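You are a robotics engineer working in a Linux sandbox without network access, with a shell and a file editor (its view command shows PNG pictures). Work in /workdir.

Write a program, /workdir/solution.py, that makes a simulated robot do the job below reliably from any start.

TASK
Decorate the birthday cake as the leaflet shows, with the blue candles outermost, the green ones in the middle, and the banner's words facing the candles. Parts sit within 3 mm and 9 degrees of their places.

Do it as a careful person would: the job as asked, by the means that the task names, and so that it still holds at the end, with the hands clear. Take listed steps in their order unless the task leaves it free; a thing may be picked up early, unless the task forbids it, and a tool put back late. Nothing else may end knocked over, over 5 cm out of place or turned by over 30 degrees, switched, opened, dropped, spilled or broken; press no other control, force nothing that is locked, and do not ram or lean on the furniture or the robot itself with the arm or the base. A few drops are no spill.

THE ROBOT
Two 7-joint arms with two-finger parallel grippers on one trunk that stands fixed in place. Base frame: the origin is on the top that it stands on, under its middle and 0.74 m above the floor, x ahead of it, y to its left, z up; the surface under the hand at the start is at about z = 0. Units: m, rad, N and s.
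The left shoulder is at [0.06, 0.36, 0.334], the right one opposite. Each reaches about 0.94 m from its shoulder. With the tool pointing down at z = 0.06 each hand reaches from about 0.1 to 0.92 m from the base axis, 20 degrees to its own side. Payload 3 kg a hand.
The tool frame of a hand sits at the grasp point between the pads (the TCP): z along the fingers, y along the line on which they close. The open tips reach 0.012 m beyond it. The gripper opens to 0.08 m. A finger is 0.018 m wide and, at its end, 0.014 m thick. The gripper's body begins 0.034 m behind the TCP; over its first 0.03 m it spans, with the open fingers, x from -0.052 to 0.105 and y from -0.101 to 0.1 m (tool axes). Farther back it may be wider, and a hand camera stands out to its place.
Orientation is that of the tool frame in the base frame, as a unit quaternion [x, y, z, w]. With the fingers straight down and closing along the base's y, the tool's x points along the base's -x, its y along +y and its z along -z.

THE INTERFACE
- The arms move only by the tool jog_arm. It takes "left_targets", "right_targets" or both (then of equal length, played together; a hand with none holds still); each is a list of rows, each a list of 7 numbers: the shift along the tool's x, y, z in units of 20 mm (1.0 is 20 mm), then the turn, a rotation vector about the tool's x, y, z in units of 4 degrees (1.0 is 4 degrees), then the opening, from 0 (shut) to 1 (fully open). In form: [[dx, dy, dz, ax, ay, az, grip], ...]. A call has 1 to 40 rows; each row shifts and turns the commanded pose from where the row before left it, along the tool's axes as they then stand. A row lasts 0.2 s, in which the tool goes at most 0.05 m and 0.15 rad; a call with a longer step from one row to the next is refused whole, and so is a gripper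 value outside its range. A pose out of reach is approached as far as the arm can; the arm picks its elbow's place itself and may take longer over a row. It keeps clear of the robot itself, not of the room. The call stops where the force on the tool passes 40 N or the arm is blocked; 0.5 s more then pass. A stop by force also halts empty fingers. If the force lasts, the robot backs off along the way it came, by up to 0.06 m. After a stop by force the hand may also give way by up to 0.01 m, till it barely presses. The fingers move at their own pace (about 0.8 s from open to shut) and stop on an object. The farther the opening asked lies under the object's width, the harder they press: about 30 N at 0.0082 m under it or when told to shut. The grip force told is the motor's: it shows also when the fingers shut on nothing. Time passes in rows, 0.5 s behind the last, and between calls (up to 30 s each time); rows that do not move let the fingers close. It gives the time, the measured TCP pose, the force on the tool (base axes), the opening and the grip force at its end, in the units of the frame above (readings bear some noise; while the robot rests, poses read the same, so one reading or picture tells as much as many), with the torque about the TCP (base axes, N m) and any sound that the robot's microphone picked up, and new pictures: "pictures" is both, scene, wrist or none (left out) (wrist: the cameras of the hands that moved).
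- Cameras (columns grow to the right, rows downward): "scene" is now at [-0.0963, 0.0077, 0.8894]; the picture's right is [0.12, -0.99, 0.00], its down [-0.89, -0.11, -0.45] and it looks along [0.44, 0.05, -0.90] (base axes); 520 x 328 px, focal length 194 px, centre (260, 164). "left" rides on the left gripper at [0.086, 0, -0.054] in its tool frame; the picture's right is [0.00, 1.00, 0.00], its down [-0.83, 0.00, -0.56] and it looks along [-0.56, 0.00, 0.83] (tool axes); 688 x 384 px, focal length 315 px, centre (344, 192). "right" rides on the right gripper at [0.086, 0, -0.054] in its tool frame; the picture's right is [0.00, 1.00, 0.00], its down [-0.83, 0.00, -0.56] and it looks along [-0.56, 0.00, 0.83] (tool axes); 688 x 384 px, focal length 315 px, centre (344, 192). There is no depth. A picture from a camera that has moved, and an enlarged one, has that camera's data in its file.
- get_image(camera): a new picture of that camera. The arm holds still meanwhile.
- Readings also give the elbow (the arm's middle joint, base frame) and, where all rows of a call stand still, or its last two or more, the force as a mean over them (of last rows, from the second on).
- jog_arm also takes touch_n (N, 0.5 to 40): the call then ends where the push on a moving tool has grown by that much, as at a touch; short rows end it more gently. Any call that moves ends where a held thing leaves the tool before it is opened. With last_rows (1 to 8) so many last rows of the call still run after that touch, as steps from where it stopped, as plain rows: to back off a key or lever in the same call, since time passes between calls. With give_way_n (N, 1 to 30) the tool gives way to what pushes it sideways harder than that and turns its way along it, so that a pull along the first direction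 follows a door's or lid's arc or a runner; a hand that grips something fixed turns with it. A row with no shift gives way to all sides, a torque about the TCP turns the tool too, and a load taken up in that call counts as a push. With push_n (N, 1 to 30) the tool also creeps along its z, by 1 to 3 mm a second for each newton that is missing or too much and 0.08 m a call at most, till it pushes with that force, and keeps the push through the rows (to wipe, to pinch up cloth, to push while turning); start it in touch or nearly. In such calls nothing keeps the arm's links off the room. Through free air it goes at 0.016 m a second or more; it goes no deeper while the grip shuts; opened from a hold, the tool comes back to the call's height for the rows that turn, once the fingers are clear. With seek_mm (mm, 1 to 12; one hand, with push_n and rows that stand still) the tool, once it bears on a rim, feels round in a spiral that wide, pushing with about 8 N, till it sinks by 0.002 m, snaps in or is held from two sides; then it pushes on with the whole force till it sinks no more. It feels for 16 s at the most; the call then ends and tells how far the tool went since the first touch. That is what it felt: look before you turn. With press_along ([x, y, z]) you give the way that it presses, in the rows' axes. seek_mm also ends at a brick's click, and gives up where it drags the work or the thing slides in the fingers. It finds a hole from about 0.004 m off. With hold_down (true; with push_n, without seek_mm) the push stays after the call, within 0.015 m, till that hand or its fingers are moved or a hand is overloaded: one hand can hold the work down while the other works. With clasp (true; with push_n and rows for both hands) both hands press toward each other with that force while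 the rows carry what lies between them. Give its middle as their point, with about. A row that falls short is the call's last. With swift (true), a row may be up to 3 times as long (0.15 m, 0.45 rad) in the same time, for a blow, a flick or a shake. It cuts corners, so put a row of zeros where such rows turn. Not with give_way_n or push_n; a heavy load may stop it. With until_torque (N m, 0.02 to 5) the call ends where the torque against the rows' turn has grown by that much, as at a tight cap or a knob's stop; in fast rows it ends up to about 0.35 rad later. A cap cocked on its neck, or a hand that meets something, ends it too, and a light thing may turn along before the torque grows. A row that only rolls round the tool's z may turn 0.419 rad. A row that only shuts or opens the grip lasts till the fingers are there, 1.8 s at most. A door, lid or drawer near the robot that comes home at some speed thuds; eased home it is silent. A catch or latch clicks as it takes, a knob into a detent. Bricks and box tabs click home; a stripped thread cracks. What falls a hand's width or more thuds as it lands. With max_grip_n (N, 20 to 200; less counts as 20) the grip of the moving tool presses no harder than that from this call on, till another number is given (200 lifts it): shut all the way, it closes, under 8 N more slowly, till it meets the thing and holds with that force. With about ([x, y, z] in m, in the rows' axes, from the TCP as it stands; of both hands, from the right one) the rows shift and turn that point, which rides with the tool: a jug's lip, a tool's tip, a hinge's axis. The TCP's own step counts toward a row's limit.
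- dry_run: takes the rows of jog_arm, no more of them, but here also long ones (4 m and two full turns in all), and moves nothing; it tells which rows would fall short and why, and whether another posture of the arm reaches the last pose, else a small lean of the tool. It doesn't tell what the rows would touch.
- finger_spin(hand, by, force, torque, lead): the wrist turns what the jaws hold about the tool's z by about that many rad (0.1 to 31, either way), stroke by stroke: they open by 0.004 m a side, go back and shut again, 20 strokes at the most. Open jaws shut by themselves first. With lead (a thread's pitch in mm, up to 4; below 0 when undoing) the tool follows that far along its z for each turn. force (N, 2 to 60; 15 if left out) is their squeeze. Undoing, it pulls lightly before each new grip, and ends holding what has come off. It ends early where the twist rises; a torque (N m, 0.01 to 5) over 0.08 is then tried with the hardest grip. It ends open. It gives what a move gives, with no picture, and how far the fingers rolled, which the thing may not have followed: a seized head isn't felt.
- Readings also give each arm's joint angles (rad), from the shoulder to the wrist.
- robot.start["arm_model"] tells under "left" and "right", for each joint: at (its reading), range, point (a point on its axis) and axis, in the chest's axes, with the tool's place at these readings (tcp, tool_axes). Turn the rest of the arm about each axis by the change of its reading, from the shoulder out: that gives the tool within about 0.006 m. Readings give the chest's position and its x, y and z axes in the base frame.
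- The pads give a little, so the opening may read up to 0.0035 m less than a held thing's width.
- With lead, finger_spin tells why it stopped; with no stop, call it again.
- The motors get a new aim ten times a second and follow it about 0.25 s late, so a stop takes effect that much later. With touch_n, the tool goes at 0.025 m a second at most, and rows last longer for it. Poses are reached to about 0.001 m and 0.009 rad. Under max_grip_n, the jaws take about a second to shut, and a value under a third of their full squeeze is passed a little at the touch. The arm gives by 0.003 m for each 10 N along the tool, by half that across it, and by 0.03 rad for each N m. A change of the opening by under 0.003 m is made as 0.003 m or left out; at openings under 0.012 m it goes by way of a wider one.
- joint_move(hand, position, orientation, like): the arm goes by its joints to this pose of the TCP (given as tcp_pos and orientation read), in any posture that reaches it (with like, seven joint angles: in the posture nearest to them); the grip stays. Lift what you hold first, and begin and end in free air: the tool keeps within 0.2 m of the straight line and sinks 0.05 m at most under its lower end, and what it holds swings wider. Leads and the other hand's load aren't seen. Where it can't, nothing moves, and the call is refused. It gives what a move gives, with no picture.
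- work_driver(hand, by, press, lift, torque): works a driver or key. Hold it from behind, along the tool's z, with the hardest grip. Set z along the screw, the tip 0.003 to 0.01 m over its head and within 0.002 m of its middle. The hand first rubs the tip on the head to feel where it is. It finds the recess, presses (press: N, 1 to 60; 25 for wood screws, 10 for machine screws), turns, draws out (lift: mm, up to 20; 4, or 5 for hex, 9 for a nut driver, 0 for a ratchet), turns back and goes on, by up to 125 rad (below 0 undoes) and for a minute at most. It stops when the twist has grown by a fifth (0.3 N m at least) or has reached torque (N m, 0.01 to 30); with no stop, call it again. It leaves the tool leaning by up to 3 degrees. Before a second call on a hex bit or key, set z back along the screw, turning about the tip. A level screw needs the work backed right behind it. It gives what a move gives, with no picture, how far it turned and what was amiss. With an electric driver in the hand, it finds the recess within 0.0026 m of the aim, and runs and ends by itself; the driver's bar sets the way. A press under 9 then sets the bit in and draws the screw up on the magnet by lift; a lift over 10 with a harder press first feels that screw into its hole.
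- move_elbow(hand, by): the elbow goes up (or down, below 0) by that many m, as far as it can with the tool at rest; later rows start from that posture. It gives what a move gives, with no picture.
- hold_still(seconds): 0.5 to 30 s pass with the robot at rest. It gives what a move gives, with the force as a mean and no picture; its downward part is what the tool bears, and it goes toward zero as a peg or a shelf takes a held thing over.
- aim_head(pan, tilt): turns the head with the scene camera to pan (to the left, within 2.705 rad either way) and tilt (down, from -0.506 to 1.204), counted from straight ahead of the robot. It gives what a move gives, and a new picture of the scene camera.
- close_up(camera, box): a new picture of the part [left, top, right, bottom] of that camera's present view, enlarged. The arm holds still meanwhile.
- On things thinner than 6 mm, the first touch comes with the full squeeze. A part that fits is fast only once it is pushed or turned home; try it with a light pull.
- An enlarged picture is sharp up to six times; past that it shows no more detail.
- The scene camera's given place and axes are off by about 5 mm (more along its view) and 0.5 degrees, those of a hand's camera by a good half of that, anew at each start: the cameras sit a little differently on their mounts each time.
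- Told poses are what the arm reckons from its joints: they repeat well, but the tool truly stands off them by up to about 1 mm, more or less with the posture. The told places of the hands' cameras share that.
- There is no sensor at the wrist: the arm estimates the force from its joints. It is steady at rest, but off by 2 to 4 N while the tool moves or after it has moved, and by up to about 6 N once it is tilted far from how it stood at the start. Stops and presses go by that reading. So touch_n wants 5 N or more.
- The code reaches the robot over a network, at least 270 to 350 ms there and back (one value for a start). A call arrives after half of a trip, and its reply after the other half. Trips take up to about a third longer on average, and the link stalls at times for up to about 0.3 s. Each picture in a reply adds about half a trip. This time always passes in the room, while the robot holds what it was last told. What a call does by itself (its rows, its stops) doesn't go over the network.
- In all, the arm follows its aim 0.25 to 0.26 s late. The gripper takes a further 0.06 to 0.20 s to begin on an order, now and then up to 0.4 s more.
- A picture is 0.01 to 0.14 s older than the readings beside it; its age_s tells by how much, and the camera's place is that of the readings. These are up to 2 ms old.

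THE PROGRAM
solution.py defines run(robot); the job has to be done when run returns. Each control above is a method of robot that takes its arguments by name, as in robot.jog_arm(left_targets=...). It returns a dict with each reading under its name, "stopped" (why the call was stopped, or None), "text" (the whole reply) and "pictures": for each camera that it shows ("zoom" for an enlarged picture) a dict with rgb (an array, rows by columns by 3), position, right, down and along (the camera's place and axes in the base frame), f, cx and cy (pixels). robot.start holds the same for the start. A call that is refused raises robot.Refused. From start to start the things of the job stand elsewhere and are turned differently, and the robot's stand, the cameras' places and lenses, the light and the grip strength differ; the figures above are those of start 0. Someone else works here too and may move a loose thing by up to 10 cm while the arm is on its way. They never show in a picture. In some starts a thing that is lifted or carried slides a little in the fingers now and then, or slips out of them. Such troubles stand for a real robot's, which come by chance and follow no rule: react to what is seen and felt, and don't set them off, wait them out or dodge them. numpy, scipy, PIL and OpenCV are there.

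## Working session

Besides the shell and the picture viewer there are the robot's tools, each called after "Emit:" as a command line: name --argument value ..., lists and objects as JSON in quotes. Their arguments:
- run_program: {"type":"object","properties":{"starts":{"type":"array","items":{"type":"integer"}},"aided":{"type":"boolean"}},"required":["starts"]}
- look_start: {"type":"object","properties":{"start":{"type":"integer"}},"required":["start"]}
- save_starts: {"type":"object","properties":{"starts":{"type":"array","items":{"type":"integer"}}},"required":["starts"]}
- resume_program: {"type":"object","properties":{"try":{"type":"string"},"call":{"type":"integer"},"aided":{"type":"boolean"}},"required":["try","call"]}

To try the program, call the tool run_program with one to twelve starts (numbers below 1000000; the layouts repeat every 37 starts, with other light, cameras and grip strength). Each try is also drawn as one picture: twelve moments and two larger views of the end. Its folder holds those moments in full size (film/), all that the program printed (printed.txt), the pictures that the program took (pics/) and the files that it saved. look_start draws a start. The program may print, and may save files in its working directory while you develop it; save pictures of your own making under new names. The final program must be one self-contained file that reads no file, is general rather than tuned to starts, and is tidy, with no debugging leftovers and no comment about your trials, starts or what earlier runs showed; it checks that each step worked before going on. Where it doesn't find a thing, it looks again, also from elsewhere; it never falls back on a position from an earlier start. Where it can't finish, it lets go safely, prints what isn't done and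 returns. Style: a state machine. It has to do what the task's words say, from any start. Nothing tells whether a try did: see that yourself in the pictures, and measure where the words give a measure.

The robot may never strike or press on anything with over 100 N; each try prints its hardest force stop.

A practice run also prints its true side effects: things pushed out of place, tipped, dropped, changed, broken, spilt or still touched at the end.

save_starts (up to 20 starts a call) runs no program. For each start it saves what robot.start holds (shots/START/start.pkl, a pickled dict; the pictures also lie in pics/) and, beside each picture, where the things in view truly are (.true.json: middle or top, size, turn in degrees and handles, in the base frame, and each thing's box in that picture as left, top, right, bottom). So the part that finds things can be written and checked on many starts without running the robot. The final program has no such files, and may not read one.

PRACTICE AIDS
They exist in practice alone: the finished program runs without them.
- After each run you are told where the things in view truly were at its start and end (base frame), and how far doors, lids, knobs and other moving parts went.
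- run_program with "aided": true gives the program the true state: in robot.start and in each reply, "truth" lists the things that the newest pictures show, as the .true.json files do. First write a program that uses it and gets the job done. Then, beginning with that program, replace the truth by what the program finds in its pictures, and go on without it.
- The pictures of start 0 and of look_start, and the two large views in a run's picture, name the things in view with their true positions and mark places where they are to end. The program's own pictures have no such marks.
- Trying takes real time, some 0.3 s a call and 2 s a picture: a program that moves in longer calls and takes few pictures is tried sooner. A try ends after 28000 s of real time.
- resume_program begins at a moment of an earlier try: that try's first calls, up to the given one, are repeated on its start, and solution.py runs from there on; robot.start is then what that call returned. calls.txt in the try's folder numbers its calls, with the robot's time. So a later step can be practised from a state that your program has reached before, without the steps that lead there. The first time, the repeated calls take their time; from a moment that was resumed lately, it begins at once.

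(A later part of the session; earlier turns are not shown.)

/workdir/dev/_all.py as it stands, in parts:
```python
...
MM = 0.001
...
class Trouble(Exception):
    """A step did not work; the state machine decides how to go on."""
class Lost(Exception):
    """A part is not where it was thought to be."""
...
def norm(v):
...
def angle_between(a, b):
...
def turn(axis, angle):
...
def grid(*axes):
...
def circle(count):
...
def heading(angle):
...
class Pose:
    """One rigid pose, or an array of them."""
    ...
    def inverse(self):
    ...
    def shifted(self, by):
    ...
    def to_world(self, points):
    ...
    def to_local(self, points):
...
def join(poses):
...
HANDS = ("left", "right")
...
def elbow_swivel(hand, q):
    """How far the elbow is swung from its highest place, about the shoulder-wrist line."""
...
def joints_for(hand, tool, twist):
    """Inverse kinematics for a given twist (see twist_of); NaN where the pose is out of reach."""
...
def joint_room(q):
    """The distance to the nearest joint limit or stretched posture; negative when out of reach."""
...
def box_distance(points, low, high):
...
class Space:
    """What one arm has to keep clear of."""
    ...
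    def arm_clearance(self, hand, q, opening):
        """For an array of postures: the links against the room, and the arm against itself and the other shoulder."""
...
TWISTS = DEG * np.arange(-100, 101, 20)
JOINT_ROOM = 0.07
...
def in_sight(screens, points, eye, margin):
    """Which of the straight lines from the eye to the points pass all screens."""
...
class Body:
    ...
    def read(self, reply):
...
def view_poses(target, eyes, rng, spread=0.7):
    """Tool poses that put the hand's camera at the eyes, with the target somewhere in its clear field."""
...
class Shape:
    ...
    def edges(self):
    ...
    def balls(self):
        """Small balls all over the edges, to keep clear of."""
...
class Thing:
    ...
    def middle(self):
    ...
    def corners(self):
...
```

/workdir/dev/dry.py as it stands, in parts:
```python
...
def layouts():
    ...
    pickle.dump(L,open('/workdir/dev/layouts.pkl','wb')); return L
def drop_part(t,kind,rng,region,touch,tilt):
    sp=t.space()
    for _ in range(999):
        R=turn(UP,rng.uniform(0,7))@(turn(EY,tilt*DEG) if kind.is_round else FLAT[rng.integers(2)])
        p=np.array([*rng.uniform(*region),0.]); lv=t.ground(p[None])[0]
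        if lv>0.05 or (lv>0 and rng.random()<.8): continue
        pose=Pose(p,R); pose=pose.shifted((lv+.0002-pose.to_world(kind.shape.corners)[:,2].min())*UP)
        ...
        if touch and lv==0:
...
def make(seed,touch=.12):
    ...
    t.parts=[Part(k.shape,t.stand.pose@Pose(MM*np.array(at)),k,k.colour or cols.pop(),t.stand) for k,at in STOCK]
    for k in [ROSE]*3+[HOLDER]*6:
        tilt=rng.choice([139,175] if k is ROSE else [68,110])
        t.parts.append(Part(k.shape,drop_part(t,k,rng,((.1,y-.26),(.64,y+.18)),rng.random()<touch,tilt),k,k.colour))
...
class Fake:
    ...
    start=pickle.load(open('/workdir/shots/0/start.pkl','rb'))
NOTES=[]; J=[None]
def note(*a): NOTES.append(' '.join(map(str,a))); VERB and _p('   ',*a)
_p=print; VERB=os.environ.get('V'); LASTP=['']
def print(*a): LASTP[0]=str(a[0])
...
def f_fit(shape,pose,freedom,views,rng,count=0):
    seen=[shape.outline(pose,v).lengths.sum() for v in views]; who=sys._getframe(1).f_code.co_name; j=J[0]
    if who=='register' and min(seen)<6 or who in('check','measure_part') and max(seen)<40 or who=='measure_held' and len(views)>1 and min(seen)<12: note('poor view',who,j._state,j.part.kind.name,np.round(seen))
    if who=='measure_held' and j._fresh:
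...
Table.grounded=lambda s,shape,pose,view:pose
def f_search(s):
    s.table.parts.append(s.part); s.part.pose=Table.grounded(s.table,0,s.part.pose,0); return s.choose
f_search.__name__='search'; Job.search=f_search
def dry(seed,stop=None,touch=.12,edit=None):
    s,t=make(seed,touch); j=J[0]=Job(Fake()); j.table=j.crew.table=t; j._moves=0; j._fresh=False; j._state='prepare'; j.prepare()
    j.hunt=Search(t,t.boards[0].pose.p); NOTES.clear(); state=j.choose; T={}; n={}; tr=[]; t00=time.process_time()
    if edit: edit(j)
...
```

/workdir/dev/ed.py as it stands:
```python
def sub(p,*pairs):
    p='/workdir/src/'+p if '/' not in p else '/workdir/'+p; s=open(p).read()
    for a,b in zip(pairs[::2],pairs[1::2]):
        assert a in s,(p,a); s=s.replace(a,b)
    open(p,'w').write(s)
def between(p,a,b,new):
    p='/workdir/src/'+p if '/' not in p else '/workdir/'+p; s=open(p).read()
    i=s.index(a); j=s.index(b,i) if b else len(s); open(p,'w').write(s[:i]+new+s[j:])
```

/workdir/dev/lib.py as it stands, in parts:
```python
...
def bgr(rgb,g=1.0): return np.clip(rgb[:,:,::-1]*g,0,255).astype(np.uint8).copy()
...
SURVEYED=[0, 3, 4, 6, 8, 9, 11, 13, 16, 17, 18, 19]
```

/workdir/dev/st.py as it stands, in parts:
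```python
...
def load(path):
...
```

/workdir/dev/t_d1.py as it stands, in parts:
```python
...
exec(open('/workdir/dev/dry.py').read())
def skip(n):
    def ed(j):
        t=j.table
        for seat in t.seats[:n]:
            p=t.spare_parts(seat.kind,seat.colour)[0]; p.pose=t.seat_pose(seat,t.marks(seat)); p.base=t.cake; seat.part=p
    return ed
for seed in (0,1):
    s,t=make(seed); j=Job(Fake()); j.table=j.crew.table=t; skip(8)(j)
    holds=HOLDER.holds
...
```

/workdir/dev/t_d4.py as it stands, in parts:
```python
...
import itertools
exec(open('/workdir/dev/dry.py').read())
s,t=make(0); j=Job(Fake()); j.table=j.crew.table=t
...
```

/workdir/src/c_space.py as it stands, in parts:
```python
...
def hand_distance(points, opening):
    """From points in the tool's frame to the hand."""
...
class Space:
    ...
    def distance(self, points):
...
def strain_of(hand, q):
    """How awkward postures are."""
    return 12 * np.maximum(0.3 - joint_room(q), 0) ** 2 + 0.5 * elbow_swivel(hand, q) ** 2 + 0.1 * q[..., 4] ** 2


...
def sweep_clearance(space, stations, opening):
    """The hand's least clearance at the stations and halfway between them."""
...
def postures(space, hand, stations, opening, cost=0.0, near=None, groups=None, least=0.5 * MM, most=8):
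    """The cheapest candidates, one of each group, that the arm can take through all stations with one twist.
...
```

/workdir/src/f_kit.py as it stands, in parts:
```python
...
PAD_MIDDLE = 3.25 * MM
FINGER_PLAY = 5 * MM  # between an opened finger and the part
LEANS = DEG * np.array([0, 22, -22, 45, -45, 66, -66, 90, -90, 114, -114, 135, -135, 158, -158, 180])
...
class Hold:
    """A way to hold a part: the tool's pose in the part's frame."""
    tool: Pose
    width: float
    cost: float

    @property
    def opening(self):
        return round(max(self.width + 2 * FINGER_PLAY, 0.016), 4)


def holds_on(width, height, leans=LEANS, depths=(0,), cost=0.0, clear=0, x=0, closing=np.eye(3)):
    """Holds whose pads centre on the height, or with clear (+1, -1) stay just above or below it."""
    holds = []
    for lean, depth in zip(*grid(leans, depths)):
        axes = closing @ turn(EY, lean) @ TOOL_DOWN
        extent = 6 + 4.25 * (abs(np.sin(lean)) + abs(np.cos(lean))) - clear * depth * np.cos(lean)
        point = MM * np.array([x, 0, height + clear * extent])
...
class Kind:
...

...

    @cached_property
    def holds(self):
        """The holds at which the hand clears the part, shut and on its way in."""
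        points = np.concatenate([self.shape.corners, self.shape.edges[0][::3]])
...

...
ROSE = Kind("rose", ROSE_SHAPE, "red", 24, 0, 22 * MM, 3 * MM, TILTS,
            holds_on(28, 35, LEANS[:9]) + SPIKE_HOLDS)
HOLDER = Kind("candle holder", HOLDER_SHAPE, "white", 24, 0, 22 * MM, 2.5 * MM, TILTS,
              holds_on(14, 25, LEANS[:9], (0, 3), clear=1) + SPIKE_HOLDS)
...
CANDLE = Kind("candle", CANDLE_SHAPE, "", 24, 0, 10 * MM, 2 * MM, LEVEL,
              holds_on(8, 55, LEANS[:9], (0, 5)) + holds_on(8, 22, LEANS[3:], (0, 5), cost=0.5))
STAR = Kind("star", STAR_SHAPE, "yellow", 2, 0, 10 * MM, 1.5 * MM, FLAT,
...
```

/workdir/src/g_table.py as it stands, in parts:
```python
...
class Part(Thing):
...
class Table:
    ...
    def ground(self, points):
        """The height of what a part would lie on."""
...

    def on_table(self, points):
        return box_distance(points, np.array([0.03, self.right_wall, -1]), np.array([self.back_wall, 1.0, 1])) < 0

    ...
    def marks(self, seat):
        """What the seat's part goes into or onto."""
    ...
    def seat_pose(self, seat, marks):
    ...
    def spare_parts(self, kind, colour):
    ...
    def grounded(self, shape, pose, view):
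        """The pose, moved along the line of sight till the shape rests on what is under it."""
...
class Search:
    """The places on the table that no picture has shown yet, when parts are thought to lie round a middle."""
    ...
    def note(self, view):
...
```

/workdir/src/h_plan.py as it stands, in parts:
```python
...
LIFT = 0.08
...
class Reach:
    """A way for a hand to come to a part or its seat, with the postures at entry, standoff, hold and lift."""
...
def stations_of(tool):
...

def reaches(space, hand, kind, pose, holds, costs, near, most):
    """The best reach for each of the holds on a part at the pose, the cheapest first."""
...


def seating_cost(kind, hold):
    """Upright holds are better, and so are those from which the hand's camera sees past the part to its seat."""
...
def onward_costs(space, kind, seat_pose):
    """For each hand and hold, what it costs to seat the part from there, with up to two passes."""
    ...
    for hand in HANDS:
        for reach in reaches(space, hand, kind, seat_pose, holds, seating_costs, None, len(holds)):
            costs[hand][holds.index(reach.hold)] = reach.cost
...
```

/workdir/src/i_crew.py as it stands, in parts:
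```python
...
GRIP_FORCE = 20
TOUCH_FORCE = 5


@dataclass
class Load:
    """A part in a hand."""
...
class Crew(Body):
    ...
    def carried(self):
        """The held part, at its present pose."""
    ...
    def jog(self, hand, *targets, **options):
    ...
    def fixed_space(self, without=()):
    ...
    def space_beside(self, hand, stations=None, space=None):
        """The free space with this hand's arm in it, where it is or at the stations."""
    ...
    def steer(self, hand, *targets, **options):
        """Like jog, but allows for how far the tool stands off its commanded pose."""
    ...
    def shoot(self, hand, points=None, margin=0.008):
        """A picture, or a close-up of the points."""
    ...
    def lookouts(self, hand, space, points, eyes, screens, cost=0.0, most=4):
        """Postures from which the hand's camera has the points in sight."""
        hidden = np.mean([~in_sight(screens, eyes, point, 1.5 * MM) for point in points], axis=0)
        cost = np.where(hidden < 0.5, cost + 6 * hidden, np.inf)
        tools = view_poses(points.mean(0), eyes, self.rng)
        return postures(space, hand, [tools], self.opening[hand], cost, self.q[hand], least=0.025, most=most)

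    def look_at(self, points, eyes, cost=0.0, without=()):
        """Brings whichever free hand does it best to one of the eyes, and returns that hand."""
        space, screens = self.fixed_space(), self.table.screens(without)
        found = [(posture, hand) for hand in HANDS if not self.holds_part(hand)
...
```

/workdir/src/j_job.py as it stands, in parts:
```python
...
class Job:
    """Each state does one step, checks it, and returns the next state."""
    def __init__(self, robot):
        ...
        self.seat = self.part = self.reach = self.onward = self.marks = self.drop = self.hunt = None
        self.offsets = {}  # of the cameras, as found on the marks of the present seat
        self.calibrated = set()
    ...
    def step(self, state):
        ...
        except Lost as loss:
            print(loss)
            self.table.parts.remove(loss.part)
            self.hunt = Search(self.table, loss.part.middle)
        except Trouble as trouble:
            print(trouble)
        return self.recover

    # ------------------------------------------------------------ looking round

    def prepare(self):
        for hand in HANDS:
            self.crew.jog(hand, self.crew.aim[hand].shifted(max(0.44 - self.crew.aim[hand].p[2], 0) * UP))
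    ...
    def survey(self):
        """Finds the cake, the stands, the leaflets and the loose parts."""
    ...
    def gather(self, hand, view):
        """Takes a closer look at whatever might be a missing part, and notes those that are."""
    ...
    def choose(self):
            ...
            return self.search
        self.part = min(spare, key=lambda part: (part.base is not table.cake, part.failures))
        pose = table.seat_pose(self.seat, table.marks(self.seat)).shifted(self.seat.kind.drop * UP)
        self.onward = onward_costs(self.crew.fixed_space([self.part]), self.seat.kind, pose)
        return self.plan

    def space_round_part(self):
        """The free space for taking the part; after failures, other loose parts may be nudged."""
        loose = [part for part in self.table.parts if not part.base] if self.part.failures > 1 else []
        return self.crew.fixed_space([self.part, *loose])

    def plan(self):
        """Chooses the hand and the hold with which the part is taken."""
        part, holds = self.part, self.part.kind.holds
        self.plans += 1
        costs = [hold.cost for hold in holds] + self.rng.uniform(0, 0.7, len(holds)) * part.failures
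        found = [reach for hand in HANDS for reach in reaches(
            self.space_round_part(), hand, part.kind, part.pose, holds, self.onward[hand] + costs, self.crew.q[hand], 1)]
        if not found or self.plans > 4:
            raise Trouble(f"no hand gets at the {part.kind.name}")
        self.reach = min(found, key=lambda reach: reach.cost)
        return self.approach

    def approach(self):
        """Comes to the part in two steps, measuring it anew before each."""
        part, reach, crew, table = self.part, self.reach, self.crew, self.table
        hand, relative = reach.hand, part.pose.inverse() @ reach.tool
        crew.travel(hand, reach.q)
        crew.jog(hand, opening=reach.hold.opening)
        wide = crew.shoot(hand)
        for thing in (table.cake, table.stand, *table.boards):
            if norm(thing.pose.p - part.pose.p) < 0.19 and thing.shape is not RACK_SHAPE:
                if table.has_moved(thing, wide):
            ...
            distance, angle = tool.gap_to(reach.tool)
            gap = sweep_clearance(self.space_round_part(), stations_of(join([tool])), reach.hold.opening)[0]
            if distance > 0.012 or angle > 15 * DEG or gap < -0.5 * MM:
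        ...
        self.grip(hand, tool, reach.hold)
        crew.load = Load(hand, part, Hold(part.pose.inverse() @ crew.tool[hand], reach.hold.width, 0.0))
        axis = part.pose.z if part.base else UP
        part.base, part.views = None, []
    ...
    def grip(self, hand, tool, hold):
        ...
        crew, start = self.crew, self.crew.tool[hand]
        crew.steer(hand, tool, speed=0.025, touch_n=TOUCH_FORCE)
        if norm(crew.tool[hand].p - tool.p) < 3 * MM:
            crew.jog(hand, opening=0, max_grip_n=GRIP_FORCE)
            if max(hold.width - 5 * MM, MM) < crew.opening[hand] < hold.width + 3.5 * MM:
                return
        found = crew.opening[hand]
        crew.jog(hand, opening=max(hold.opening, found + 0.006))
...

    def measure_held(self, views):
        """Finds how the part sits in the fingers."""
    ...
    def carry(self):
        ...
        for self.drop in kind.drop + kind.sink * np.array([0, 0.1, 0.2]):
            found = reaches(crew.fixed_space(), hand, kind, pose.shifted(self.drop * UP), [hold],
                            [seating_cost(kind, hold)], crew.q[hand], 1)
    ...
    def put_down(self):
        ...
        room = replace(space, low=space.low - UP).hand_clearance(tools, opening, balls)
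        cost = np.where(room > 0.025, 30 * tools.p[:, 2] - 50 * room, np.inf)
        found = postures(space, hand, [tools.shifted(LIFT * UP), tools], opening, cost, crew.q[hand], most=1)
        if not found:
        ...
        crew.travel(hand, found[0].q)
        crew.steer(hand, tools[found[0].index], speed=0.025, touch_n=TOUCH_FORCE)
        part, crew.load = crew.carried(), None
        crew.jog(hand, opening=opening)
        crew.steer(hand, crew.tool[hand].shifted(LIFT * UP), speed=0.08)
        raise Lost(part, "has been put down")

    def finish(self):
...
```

```bash
cd /workdir; cat > /tmp/e.py <<'E'
exec(open('/workdir/dev/ed.py').read())
sub('f_kit.py','''    width: float
    cost: float

    @property
    def opening(self):
        return round(max(self.width + 2 * FINGER_PLAY, 0.016), 4)
''','''    width: float
    cost: float
    firm: bool = True  # otherwise it is only good for dragging the part

    @property
    def opening(self):
        return round(max(self.width + 2 * FINGER_PLAY, 0.016), 4)

    def suits(self, shape):
        """Whether the hand clears the part, shut and on its way in."""
        points = self.tool.to_local(np.concatenate([shape.corners, shape.edges[0][::3]]))
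        return (hand_distance(points, self.width + 2 * MM).min() > 0.3 * MM
                and all(hand_distance(points + back * UP, self.opening).min() > MM for back in (0, 0.015, 0.03)))
''')
between('f_kit.py','''        """The holds at which the hand clears''','''    @cached_property
    def spins''','''        return [hold for hold in self.offered if hold.suits(self.shape)]

''')
sub('f_kit.py','holds_on(8, 55, LEANS[:9], (0, 5)) + holds_on(8, 22, LEANS[3:], (0, 5), cost=0.5))',
 'holds_on(8, 55, LEANS[:9], (0, 6.3)) + holds_on(8, 22, LEANS[3:], (0, 6.3), cost=0.5))')
sub('c_space.py','''    return 12 * np.maximum(0.3 - joint_room(q), 0) ** 2 + 0.5 * elbow_swivel(hand, q) ** 2 + 0.1 * q[..., 4] ** 2
''','''    limits, straight_wrist = np.maximum(0.3 - joint_room(q), 0), np.maximum(0.6 - q[..., 5], 0)
    twisted = 0.04 * q[..., 0] ** 2 + 0.1 * q[..., 4] ** 2
    return 12 * limits ** 2 + 4 * straight_wrist ** 2 + 0.5 * elbow_swivel(hand, q) ** 2 + twisted
''')
between('h_plan.py','def reaches(','def seating_cost','''def reaches(space, hand, poses, holds, costs, near, most):
    """The best reach for each of the holds on a part that may count as being at any of the poses."""
    found = []
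    for opening in {hold.opening for hold in holds}:
        which, spin = grid([i for i, hold in enumerate(holds) if hold.opening == opening], np.arange(len(poses.p)))
        tools = poses[spin] @ join([hold.tool for hold in holds])[which]
        found += [Reach(hand, holds[which[p.index]], tools[p.index], p.q, p.cost) for p in postures(
            space, hand, stations_of(tools), opening, np.asarray(costs)[which], near, which, most=most)]
    return sorted(found, key=lambda reach: reach.cost)


def pinches_on(part):
    """Ways to nip a lying part from above, whichever way it lies."""
    points, centre = part.pose.to_world(part.shape.balls[:, :3]), part.pose.at(*part.shape.centroid)
    holds = []
    for yaw, lean in zip(*grid(circle(24), LEANS[:5])):
        level = Pose((*centre[:2], part.corners[:, 2].min()), turn(UP, yaw))
        local, axes = level.to_local(points), turn(EY, lean) @ TOOL_DOWN
        across = local[np.abs(local[:, 0]) < 0.02, 1]
        tip = 2 * MM + 0.012 * np.cos(lean) + 0.006 * abs(np.sin(lean))
        tool = level @ Pose((-PAD_MIDDLE * axes[0, 2], (across.min() + across.max()) / 2, tip), axes)
        width = 4 * MM * np.ceil(np.ptp(across) / (4 * MM) - 0.5)
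        holds.append(Hold(part.pose.inverse() @ tool, width, 2 * abs(tool.y @ part.pose.z) + lean ** 2, False))
    return [hold for hold in holds if hold.width < 0.06 and hold.suits(part.shape)]


def cramping(space, spots):
    """How much stands in the way of a hand that comes down on the spots."""
    rings = np.concatenate([radius * heading(circle(12)) + rise * UP
                            for radius, rise in ((0.025, 0.015), (0.045, 0.025), (0.07, 0.045), (0.11, 0.05))])
    return 12 * (space.distance(spots[:, None] + rings) < 0.012).mean(-1)


''')
sub('h_plan.py','reaches(space, hand, kind, seat_pose, holds,','reaches(space, hand, seat_pose @ kind.spins, holds,')
sub('i_crew.py','''        cost = np.where(hidden < 0.5, cost + 6 * hidden, np.inf)
        tools = view_poses(points.mean(0), eyes, self.rng)
''','''        cost = np.where(hidden < 0.5, cost + 6 * hidden, np.inf)
        tools = view_poses(points.mean(0), eyes, self.rng)
''')
between('i_crew.py','''        hidden = np.mean([~in_sight''','''        return postures(space, hand, [tools], self.opening[hand], cost, self.q[hand], least=0.025''','''        tools = view_poses(points.mean(0), eyes, self.rng)
        local = (tools @ CAMERA_MOUNT).to_local(points)
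        framed = (np.abs(local[..., :2] / local[..., 2:] + (0, 0.13)) < (0.95, 0.42)).all(-1)
        hidden = 1 - np.mean(framed.T & [in_sight(screens, eyes, point, 1.5 * MM) for point in points], axis=0)
        cost = np.where(hidden < 0.5, cost + 6 * hidden, np.inf)
''')
sub('i_crew.py','TOUCH_FORCE = 5\n','TOUCH_FORCE = 5\nBUMP_FORCE = 9\n')
between('j_job.py','''        self.part = min(spare''','''    def approach(self):''','''        pose = table.seat_pose(self.seat, table.marks(self.seat)).shifted(self.seat.kind.drop * UP)
        self.onward = onward_costs(self.crew.fixed_space(spare), self.seat.kind, pose)
        return self.plan

    def best_reach(self, firm):
        """The best way for either hand to take the part, or None."""
        part, space = self.part, self.crew.fixed_space(self.ignored)
        holds, poses = (part.kind.holds, part.pose @ part.kind.spins) if firm else (pinches_on(part), join([part.pose]))
        costs = [hold.cost for hold in holds] + self.rng.uniform(0, 0.7, len(holds)) * part.failures
        found = [reach for hand in HANDS for reach in reaches(
            space, hand, poses, holds, costs + (self.onward[hand] if firm else 0), self.crew.q[hand], 1)]
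        return min(found, key=lambda reach: reach.cost, default=None)

    def plan(self):
        """Chooses the part, the hand and the hold. If no part offers a firm hold, one is to be dragged."""
        table = self.table
        self.plans += 1
        spare = sorted(table.spare_parts(self.seat.kind, self.seat.colour),
                       key=lambda part: (part.failures, part is not self.part))
        spare = [part for part in spare if table.is_on_cake(part)] or spare
        loose = [part for part in table.parts if not part.base]
        ways = [(True, part, [part]) for part in spare if part.base or part.failures % 4 < 3]
        ways += [(False, part, [part, *nudged]) for nudged in ([], loose) for part in spare if not part.base]
        for firm, self.part, self.ignored in ways:
            self.reach = self.best_reach(firm)
            if self.reach and self.plans < 6:
                return self.approach
        raise Trouble(f"no hand gets at the {self.seat.kind.name}")

''')
sub('j_job.py','''            gap = sweep_clearance(self.space_round_part(), stations_of''','''            gap = sweep_clearance(crew.fixed_space(self.ignored), stations_of''',
'''        self.offsets = {}  # of the cameras''','''        self.ignored = []  # the parts that the fingers may touch
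        self.offsets = {}  # of the cameras''',
'''            print(loss)
            self.table.parts.remove(loss.part)
            self.hunt = Search(self.table, loss.part.middle)
        except Trouble as trouble:
            print(trouble)
        return self.recover
''','''            print(loss)
            self.forget(loss.part)
        except Trouble as trouble:
            print(trouble)
        return self.recover

    def forget(self, part):
        """The part has to be found anew."""
        self.table.parts.remove(part)
        self.hunt = Search(self.table, part.middle)
''',
'''        crew.load = Load(hand, part, Hold(part.pose.inverse() @ crew.tool[hand], reach.hold.width, 0.0))
        axis''','''        width = reach.hold.width if reach.hold.firm else crew.opening[hand]
        crew.load = Load(hand, part, Hold(part.pose.inverse() @ crew.tool[hand], width, 0.0))
        if not reach.hold.firm:
            return self.drag
        axis''',
'''        crew.steer(hand, tool, speed=0.025, touch_n=TOUCH_FORCE)
        if norm(crew.tool[hand].p - tool.p) < 3 * MM:
            crew.jog(hand, opening=0, max_grip_n=GRIP_FORCE)
            if max(hold.width - 5 * MM, MM) < crew.opening[hand] < hold.width + 3.5 * MM:
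                return
''','''        crew.steer(hand, tool, speed=0.025, touch_n=BUMP_FORCE)
        if norm(crew.tool[hand].p - tool.p) < 3 * MM:
            crew.jog(hand, opening=0, max_grip_n=GRIP_FORCE)
            if max(hold.firm * hold.width - 5 * MM, MM) < crew.opening[hand] < hold.width + 3.5 * MM:
                return
''',
'''    def measure_held(self, views):''','''    def drag(self):
        """Drags the nipped part to a place where there is room to take it."""
        crew, table, hand, count = self.crew, self.table, self.reach.hand, 1500
        tool, space, opening = crew.tool[hand], crew.fixed_space(self.ignored), self.reach.hold.opening
        shifts = self.rng.uniform(0.03, 0.18, (count, 1)) * heading(self.rng.uniform(-np.pi, np.pi, count))
        yaws, rises = self.rng.normal(size=count) * 0.4, self.rng.choice([3 * MM, 0.04, LIFT], (count, 1))
        path = [Pose(tool.p + share * shifts + rises * UP, turn(UP, share * yaws) @ tool.R)
                for share in (0, 0.15, 0.3, 0.5, 0.75, 1)]
        spots = self.part.middle + shifts
        spots[:, 2] = table.ground(spots)
        end = Pose((tool.p + shifts) + (spots[:, 2:] - table.ground(self.part.middle[None])) * UP, path[-1].R)
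        cost = cramping(crew.fixed_space([self.part]), spots) + 4 * norm(shifts) + 20 * rises[:, 0] + 60 * spots[:, 2]
        for tools in path[1:]:
            gap = replace(space, low=space.low - UP).distance((tools @ crew.load.hold.tool.inverse()).at(*self.part.shape.middle))
            cost += 100 * np.maximum(self.part.shape.radius - gap, 0)
        cost[(spots[:, 0] < 0.18) | (end.p[:, 2] > path[-1].p[:, 2])] = np.inf
        for posture in postures(space, hand, [*path[1:], end, end.shifted(LIFT * UP)], opening, cost, crew.q[hand], most=1):
            crew.travel_room(hand, posture.q)
            crew.steer(hand, *(tools[posture.index] for tools in (*path, end.shifted(MM * UP))), speed=0.025,
                       touch_n=BUMP_FORCE)
        self.seat.failures += 1
        return self.let_go(opening)

    def let_go(self, opening):
        """Leaves the held part on the table, and looks how it has come to lie."""
        crew = self.crew
        hand, part, crew.load = crew.load.hand, crew.carried(), None
        self.forget(part)
        crew.jog(hand, opening=opening)
        crew.steer(hand, crew.tool[hand].shifted(LIFT * UP), speed=0.08)
        self.gather(hand, crew.shoot(hand))
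        return self.choose

    def measure_held(self, views):''',
'''            crew.travel_room(hand, posture.q)
''','',
'''        for posture in postures(space, hand, [*path[1:], end, end.shifted(LIFT * UP)], opening, cost, crew.q[hand], most=1):
''','''        stations, space = [*path[1:], end, end.shifted(LIFT * UP)], crew.space_beside(OTHER[hand], space=space)
        for posture in postures(space, hand, stations, opening, cost, crew.q[hand], most=1):
''',
'''reaches(crew.fixed_space(), hand, kind, pose.shifted(self.drop * UP), [hold],''','''reaches(crew.fixed_space(), hand, pose.shifted(self.drop * UP) @ kind.spins, [hold],''',
'''        cost = np.where(room > 0.025, 30 * tools.p[:, 2] - 50 * room, np.inf)
''','''        cost = np.where(room > 0.025, 30 * tools.p[:, 2] + cramping(space, tools.p * (1, 1, 0)), np.inf)
''',
'''        crew.steer(hand, tools[found[0].index], speed=0.025, touch_n=TOUCH_FORCE)
        part, crew.load = crew.carried(), None
        crew.jog(hand, opening=opening)
        crew.steer(hand, crew.tool[hand].shifted(LIFT * UP), speed=0.08)
        raise Lost(part, "has been put down")
''','''        crew.steer(hand, tools[found[0].index], speed=0.025, touch_n=BUMP_FORCE)
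        return self.let_go(opening)
''')
sub('g_table.py','''    def on_table(self, points):''','''    def is_on_cake(self, part):
        return norm(part.middle[:2] - self.cake.pose.p[:2]) < 0.1

    def on_table(self, points):''')
sub('dev/dry.py','''def f_search(s):
    s.table.parts.append(s.part); s.part.pose=Table.grounded(s.table,0,s.part.pose,0); return s.choose
''','''def f_search(s):
    s.table.parts.append(s.part); s.part.pose=Table.grounded(s.table,0,s.part.pose,0); return s.choose
def f_gather(s,hand,view):
    p=s.part; p.pose=p.pose.shifted((s.table.ground(p.middle[None])[0]+.0002-p.corners[:,2].min())*UP); p.failures=0; s.table.parts.append(p); note('dragged',p.kind.name,0)
Job.gather=f_gather
''','''    for k in [ROSE]*3+[HOLDER]*6:
''','''    real=[x for x in REAL.get(s,[])] if seed<56 else []
    for k in [ROSE]*3+[HOLDER]*6:
        r=next((x for x in real if x['name']==('sugar rose' if k is ROSE else 'candle holder')),None)
        if r:
            real.remove(r); c=np.array(r['centre']); best=None
            for _ in range(12):
                R=turn(UP,rng.uniform(0,7))@turn(EY,r['tilt']*DEG); pose=Pose(c-R@k.shape.middle,R)
                pose=pose.shifted((t.ground(c[None])[0]+.0002-pose.to_world(k.shape.corners)[:,2].min())*UP)
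                sp=t.space(); g=replace(sp,low=sp.low-UP).distance(pose.to_world(k.shape.balls[:,:3])).min()
                if best is None or g>best[0]: best=(g,pose)
                if g>0: break
            t.parts.append(Part(k.shape,best[1],k,k.colour)); continue
''','''def drop_part(''','''if not os.path.exists('/workdir/dev/real.pkl'): pickle.dump({s:[x for x in survey(s)[1] if x['name'] in('sugar rose','candle holder')] for s in SURVEYED},open('/workdir/dev/real.pkl','wb'))
REAL=pickle.load(open('/workdir/dev/real.pkl','rb'))
def drop_part(''')
E
python /tmp/e.py; cat > dev/dd.sh <<'E'
#!/bin/bash
# dd.sh seeds... : two dry runs at a time
cd /workdir; export OMP_NUM_THREADS=1; mkdir -p /tmp/dry; printf '%s\n' "$@" | xargs -P2 -I{} sh -c 'python dev/dry.py {} > /tmp/dry/{}.txt 2>&1'; for s in "$@"; do tail -n 14 /tmp/dry/$s.txt; done
E
chmod +x dev/dd.sh; python - <<'E'
import pickle
print([s for s,_ in pickle.load(open('/workdir/dev/layouts.pkl','rb'))])
E
dev/dd.sh 0 1 2 3
```

```text
[0, 1, 2, 4, 5, 8, 9, 10, 11, 12, 13, 14, 17, 18]
Still running in the background as job /tmp/bash_jobs.1000/f77bb3f591b2 (pid 4003).
```

```bash
cat /tmp/bash_jobs.1000/f77bb3f591b2/stdout
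```

```text
[0, 1, 2, 4, 5, 8, 9, 10, 11, 12, 13, 14, 17, 18]
seed 0 lay 0 yaw -91 done 20 cpu 242 passes 7 moves 159 {'choose': 85, 'plan': 23, 'approach': 32, 'hand_over': 34, 'align': 48, 'drag': 13}
    N 1 dragged rose  0
    N 1 poor view register align post  [ 6. 18.]
    N 2 poor view register align banner  [  0. 176.]
    N 2 jog clearance approach star  -1.4
    N 2 poor view measure_held hand_over candle holder  [83.  5.]
    N 2 dragged candle holder  0
    N 1 poor view register align candle holder  [ 0. 12.]
    N 2 poor view measure_held align candle  [ 0. 95.]
    N 2 poor view register align candle  holder [ 0. 12.]
seed 1 lay 1 yaw 92 done 12 cpu 176 passes 8 moves 92 {'choose': 71, 'plan': 47, 'approach': 13, 'hand_over': 16, 'align': 14, 'drag': 12}
    T 10 2:plan:no hand gets at the rose
    T 5 13:plan:no hand gets at the candle holder
    N 1 poor view measure_held align rose  [  0. 102.]
    N 2 jog clearance approach star  -1.4
    N 1 poor view measure_held align star  [88.  0.]
    N 2 jog out of range approach  -0.02
    N 3 dragged candle holder  0
    N 1 poor view register align candle holder  [14.  0.]
seed 2 lay 2 yaw 176 done 18 cpu 426 passes 6 moves 120 {'choose': 104, 'plan': 40, 'approach': 223, 'hand_over': 9, 'align': 24, 'drag': 22}
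    T 8 13:approach:the left arm finds no way
    N 2 jog clearance approach star  -1.4
    N 3 poor view register align candle holder  [14.  0.]
    N 2 poor view measure_held hand_over candle holder  [72.  5.]
    N 2 dragged candle holder  0
    N 1 poor view measure_held align candle  [82.  5.]
    N 1 poor view register align candle  holder [14.  0.]
  File "/workdir/dev/_all.py", line 943, in search_pose
    near = 1 / (1 + (view.edge_distance[bins, v, u] / width) ** 2)
                     ^^^^^^^^^^^^^^^^^^
    val = self.func(instance)
  File "/workdir/dev/_all.py", line 629, in edge_distance
    xx, xy, yy = np.moveaxis(self.tensor, -1, 0)
                             ^^^^^^^^^^^
    val = self.func(instance)
  File "/workdir/dev/_all.py", line 617, in tensor
    r, g, b = np.moveaxis(np.sqrt(self.rgb.astype(np.float32) + 10), -1, 0)
                                  ^^^^^^^^^^^^^^^
AttributeError: 'NoneType' object has no attribute 'astype'
```

```bash
cd /workdir; cat > /tmp/e.py <<'E'
exec(open('/workdir/dev/ed.py').read())
sub('dev/dry.py','''def dry(seed,''','''def skip(n):
    def ed(j):
        t=j.table
        for seat in t.seats[:n]:
            p=t.spare_parts(seat.kind,seat.colour)[0]; p.pose=t.seat_pose(seat,t.marks(seat)); p.base=t.cake; seat.part=p
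    return ed
Table.fit_loose=lambda s,*a:[]
def dry(seed,''',"note('poor view',who,j._state,j.part.kind.name,np.round(seen))","note('poor view',who,j._state,j.part.kind.name,np.round(seen),j.reach.hand,round(j.reach.hold.width/MM),lean(j.reach.hold),j.seat.spot)",
"NOTES=[];","lean=lambda h: round(np.arctan2(h.tool.z[0],-h.tool.z[2])/DEG) if abs(h.tool.y[1])>.99 else round(angle_between(h.tool.z,-UP)/DEG)+.1\nNOTES=[];",
"or who in('check','measure_part') and max(seen)<40","or who=='check' and max(seen)<40 or who=='measure_part' and min(seen)<40")
E
python /tmp/e.py; cat > dev/t_d6.py <<'E'
__name__='x'
exec(open('/workdir/dev/dry.py').read())
for seed in range(14):
    s,t=make(seed); j=J[0]=Job(Fake()); j.table=j.crew.table=t
    j.onward={h:0 for h in HANDS}; out=[]
    loose=[p for p in t.parts if not p.base]
    for j.part in loose:
        j.ignored=[j.part]; r=j.best_reach(True); k='F'
        if not r: r=j.best_reach(False); k='p'
        if not r: j.ignored=loose; r=j.best_reach(False); k='n'
        out.append(k+f'{r.cost:.0f}' if r else f'X{j.part.kind.name[0]}{(j.part.middle/MM).round().astype(int).tolist()}')
    _p(seed,s,'real' if s in REAL else '',' '.join(out),flush=True)
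E
OMP_NUM_THREADS=1 python dev/t_d6.py
```

```text
0 0 real F1 F1 p2 p2 F1 p3 F1 F2 F1
1 1  F1 F1 Xr[621, 215, 21] Xc[448, 249, 8] F3 p3 F2 p3 p3
2 2  F0 F0 F1 F1 F3 F0 p3 p3 F1
3 4 real F0 F0 F0 F1 F0 F1 F1 F0 F0
4 5  F0 Xr[641, -52, 20] F0 F1 Xc[601, -57, 13] F0 F0 F1 F0
5 8 real F0 F0 F0 p3 p4 Xc[330, 254, 19] F1 F0 F2
6 9 real F1 F0 Xr[249, 419, 20] p3 Xc[259, 201, 13] Xc[237, 312, 8] p1 p2 F2
7 10  F0 F0 F0 Xc[328, 164, 8] p4 F0 F0 F2 p2
8 11 real Xr[683, 248, 21] F0 p3 F0 F1 F1 F1 F2 F1
9 12  F0 F0 F0 F1 p4 F0 F0 F0 F0
10 13 real F0 F0 F2 F1 Xc[221, 307, 13] p3 F0 n3 F1
11 14  F0 F0 F0 F1 Xc[163, 294, 8] F1 p3 Xc[649, 184, 13] n1
12 17 real n4 F1 F0 F1 F1 p3 F0 F0 F0
13 18 real F0 F0 F0 p4 p2 p4 F0 F1 Xc[178, -369, 13]
```

```bash
cd /workdir; cat > dev/t_d7.py <<'E'
__name__='x'
exec(open('/workdir/dev/dry.py').read())
C=[(1,621,215),(1,448,249),(4,641,-52),(4,601,-57),(5,330,254),(6,249,419),(6,259,201),(6,237,312),(7,328,164),(8,683,248),(10,221,307),(11,163,294),(11,649,184),(13,178,-369)]
for seed,x,y in C:
    s,t=make(seed); j=J[0]=Job(Fake()); j.table=j.crew.table=t
    loose=[p for p in t.parts if not p.base]; part=min(loose,key=lambda p:norm(p.middle[:2]/MM-(x,y)))
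    sp=j.crew.fixed_space(loose); P=part.corners
    g={}
    for n,b in zip(['baseL','baseR','stand','board','rack','leaf1','leaf2'],sp.boxes): g[n]=box_distance(b[0].to_local(P),b[1],b[2]).min()
    g['cake']=norm(P[:,:2]-t.cake.pose.p[:2]).min()-.101; g['wall']=t.back_wall-P[:,0].max(); g['drum']=min(norm(P[:,:2]-b.pose.p[:2]).min()-.08 for b in ARM_BASES)
    H=pinches_on(part); cl=np.array([sweep_clearance(sp,stations_of(join([part.pose@h.tool])),h.opening)[0] for h in H])
    _p(seed,part.kind.name,(x,y),{k:round(v/MM) for k,v in g.items() if v<.09},len(H),'best',np.sort(cl)[::-1][:4]/MM,'n',(cl>.0005).sum())
E
OMP_NUM_THREADS=1 python dev/t_d7.py
```

```text
1 rose (621, 215) {'leaf1': 28, 'wall': 55} 120 best [-16.5045 -22.1459 -26.3938 -28.2056] n 0
1 candle holder (448, 249) {'board': 5, 'leaf1': 74} 70 best [-4.2987 -4.2987 -4.5461 -5.2922] n 0
4 rose (641, -52) {'leaf1': 14, 'wall': 76} 120 best [-14.6959 -15.3565 -16.3071 -16.3767] n 0
4 candle holder (601, -57) {'leaf1': 21} 120 best [ -4.4184  -6.3098 -10.8947 -11.1652] n 0
5 candle holder (330, 254) {'board': -4} 112 best [-4.9554 -4.9554 -5.2612 -5.3314] n 0
6 rose (249, 419) {'board': 13} 110 best [2.2 2.2 2.2 2.2] n 8
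6 candle holder (259, 201) {'board': 41, 'cake': 60} 120 best [2.2 2.2 2.2 2.2] n 17
6 candle holder (237, 312) {'board': 15, 'drum': 89} 120 best [2.2 2.2 2.2 2.2] n 9
7 candle holder (328, 164) {'board': 0} 120 best [0.6071 0.6071 0.2311 0.2311] n 2
8 rose (683, 248) {'leaf1': 52, 'wall': 38} 120 best [-14.707  -20.301  -27.6573 -27.6573] n 0
10 candle holder (221, 307) {'board': 34, 'drum': 70} 120 best [2.2 2.2 2.2 2.2] n 15
11 candle holder (163, 294) {'baseL': 58, 'drum': 23} 120 best [ 1.81    0.7995 -0.1279 -0.3548] n 2
11 candle holder (649, 184) {'leaf1': 0, 'wall': 72} 120 best [-13.2126 -17.6836 -18.7575 -21.2354] n 0
13 candle holder (178, -369) {'baseR': 78, 'cake': 77, 'drum': 23} 120 best [ -7.9657 -11.2401 -11.7183 -13.4053] n 0
```

```bash
cd /workdir; cat > dev/t_d8.py <<'E'
__name__='x'
exec(open('/workdir/dev/dry.py').read())
C=[(6,249,419),(6,259,201),(6,237,312),(7,328,164),(10,221,307),(11,163,294)]
for seed,x,y in C:
    s,t=make(seed); j=J[0]=Job(Fake()); j.table=j.crew.table=t
    loose=[p for p in t.parts if not p.base]; part=min(loose,key=lambda p:norm(p.middle[:2]/MM-(x,y)))
    sp=j.crew.fixed_space(loose); _p(seed,x,y,'cake',t.cake.pose.p,'board',t.boards[0].pose.p,'rack',t.clutter[0].pose.p)
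    H=[h for h in pinches_on(part) if sweep_clearance(sp,stations_of(join([part.pose@h.tool])),h.opening)[0]>.0005]
    for h in H[::max(len(H)//4,1)]:
        tool=part.pose@h.tool; row=f'  z={tool.z.round(2)} x={tool.x.round(2)}'
        for hand in HANDS:
            q=np.array([[joints_for(hand,st,tw) for st in stations_of(tool)] for tw in TWISTS]); room=np.nan_to_num(joint_room(q),nan=-9).min(1)
            ok=room>JOINT_ROOM
            if ok.any():
                g=sp.arm_clearance(hand,q[ok].reshape(-1,7),h.opening).reshape(-1,4).min(1); b=Space(-9*np.ones(3),9*np.ones(3)).arm_clearance(hand,q[ok].reshape(-1,7),h.opening).reshape(-1,4).min(1)
                row+=f' | {hand} ok{ok.sum()} gap {g.max()/MM:.0f} self {b.max()/MM:.0f}'
            else: row+=f' | {hand} room {room.max():.2f}'
        _p(row)
E
OMP_NUM_THREADS=1 python dev/t_d8.py; python - <<'E'
exec(open('/workdir/dev/lib.py').read())
out,T=survey(11)
print([(t['name'],t['centre'],t['size'],t['yaw']) for t in T if 'leaflet' in t['name']])
print([d['view'].pose.p.round(2) for d in out])
ims=[bgr(d['rgb'],1.2) for d in out[:4]]
while len(ims)<4: ims.append(ims[0]*0)
cv2.imwrite('/workdir/v/a.png',np.vstack([np.hstack(ims[:2]),np.hstack(ims[2:4])]))
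E
```

```text
6 249 419 cake [0.353 0.06  0.   ] board [0.357 0.355 0.   ] rack [0.45  0.725 0.   ]
  z=[ 0. -0. -1.] x=[-1. -0.  0.] | left room -0.33 | right room -1.00
  z=[ 0. -0. -1.] x=[ 0.87 -0.5  -0.  ] | left room -0.33 | right room -1.00
  z=[ 0. -0. -1.] x=[ 1. -0. -0.] | left room -0.33 | right room -1.00
  z=[ 0. -0. -1.] x=[-0.97  0.26  0.  ] | left room -0.33 | right room -1.00
6 259 201 cake [0.353 0.06  0.   ] board [0.357 0.355 0.   ] rack [0.45  0.725 0.   ]
  z=[-0.1  -0.36 -0.93] x=[-0.24 -0.9   0.37] | left room -0.06 | right ok11 gap -51 self -51
  z=[ 0.26 -0.26 -0.93] x=[ 0.66 -0.66  0.37] | left room -1.00 | right ok11 gap -130 self -130
  z=[-0. -0. -1.] x=[-0.26  0.97  0.  ] | left room -0.03 | right ok7 gap -22 self -22
  z=[-0.  0. -1.] x=[-0.71  0.71 -0.  ] | left room -0.02 | right ok6 gap -20 self -20
  z=[ 0.36 -0.1  -0.93] x=[-0.9   0.24 -0.37] | left room -0.24 | right ok5 gap -113 self -113
6 237 312 cake [0.353 0.06  0.   ] board [0.357 0.355 0.   ] rack [0.45  0.725 0.   ]
  z=[-0. -0. -1.] x=[-1. -0. -0.] | left room -0.35 | right ok11 gap -86 self -86
  z=[-0. -0. -1.] x=[-0.97 -0.26 -0.  ] | left room -0.35 | right ok11 gap -85 self -85
  z=[-0. -0. -1.] x=[ 0.97 -0.26  0.  ] | left room -0.35 | right ok11 gap -86 self -86
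  z=[-0. -0. -1.] x=[0.97 0.26 0.  ] | left room -0.35 | right ok11 gap -85 self -85
  z=[-0.36  0.1  -0.93] x=[-0.9   0.24  0.37] | left room 0.02 | right ok11 gap -37 self -37
7 328 164 cake [ 0.389 -0.209  0.   ] board [0.357 0.055 0.   ] rack [0.45  0.425 0.   ]
  z=[-0.   -0.37 -0.93] x=[-0.   -0.93  0.37] | left ok2 gap -34 self -18 | right ok11 gap 2 self 2
  z=[-0.   -0.37 -0.93] x=[ 0.    0.93 -0.37] | left ok2 gap -34 self -18 | right ok6 gap 2 self 2
10 221 307 cake [ 0.365 -0.099  0.   ] board [0.357 0.205 0.   ] rack [0.45  0.625 0.   ]
  z=[-0.36 -0.1  -0.93] x=[-0.9  -0.24  0.37] | left room -0.08 | right ok11 gap -75 self -75
  z=[ 0. -0. -1.] x=[ 0.5  -0.87  0.  ] | left room -0.46 | right ok11 gap -111 self -111
  z=[ 0. -0. -1.] x=[ 0.97 -0.26 -0.  ] | left room -0.48 | right ok11 gap -113 self -113
  z=[-0.36 -0.1  -0.93] x=[ 0.9   0.24 -0.37] | left room -0.08 | right ok11 gap -75 self -75
  z=[ 0. -0. -1.] x=[-0.5   0.87  0.  ] | left room -0.46 | right ok6 gap -111 self -111
11 163 294 cake [ 0.399 -0.069  0.   ] board [0.357 0.205 0.   ] rack [0.45  0.625 0.   ]
  z=[-0.1   0.36 -0.93] x=[ 0.24 -0.9  -0.37] | left room -0.25 | right ok11 gap -84 self -84
  z=[-0.32  0.19 -0.93] x=[ 0.8  -0.46 -0.37] | left room -0.22 | right ok11 gap -77 self -77
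[]
[array([0.4 , 0.42, 0.55]), array([ 0.35, -0.4 ,  0.54]), array([0.34, 0.04, 0.56])]
```

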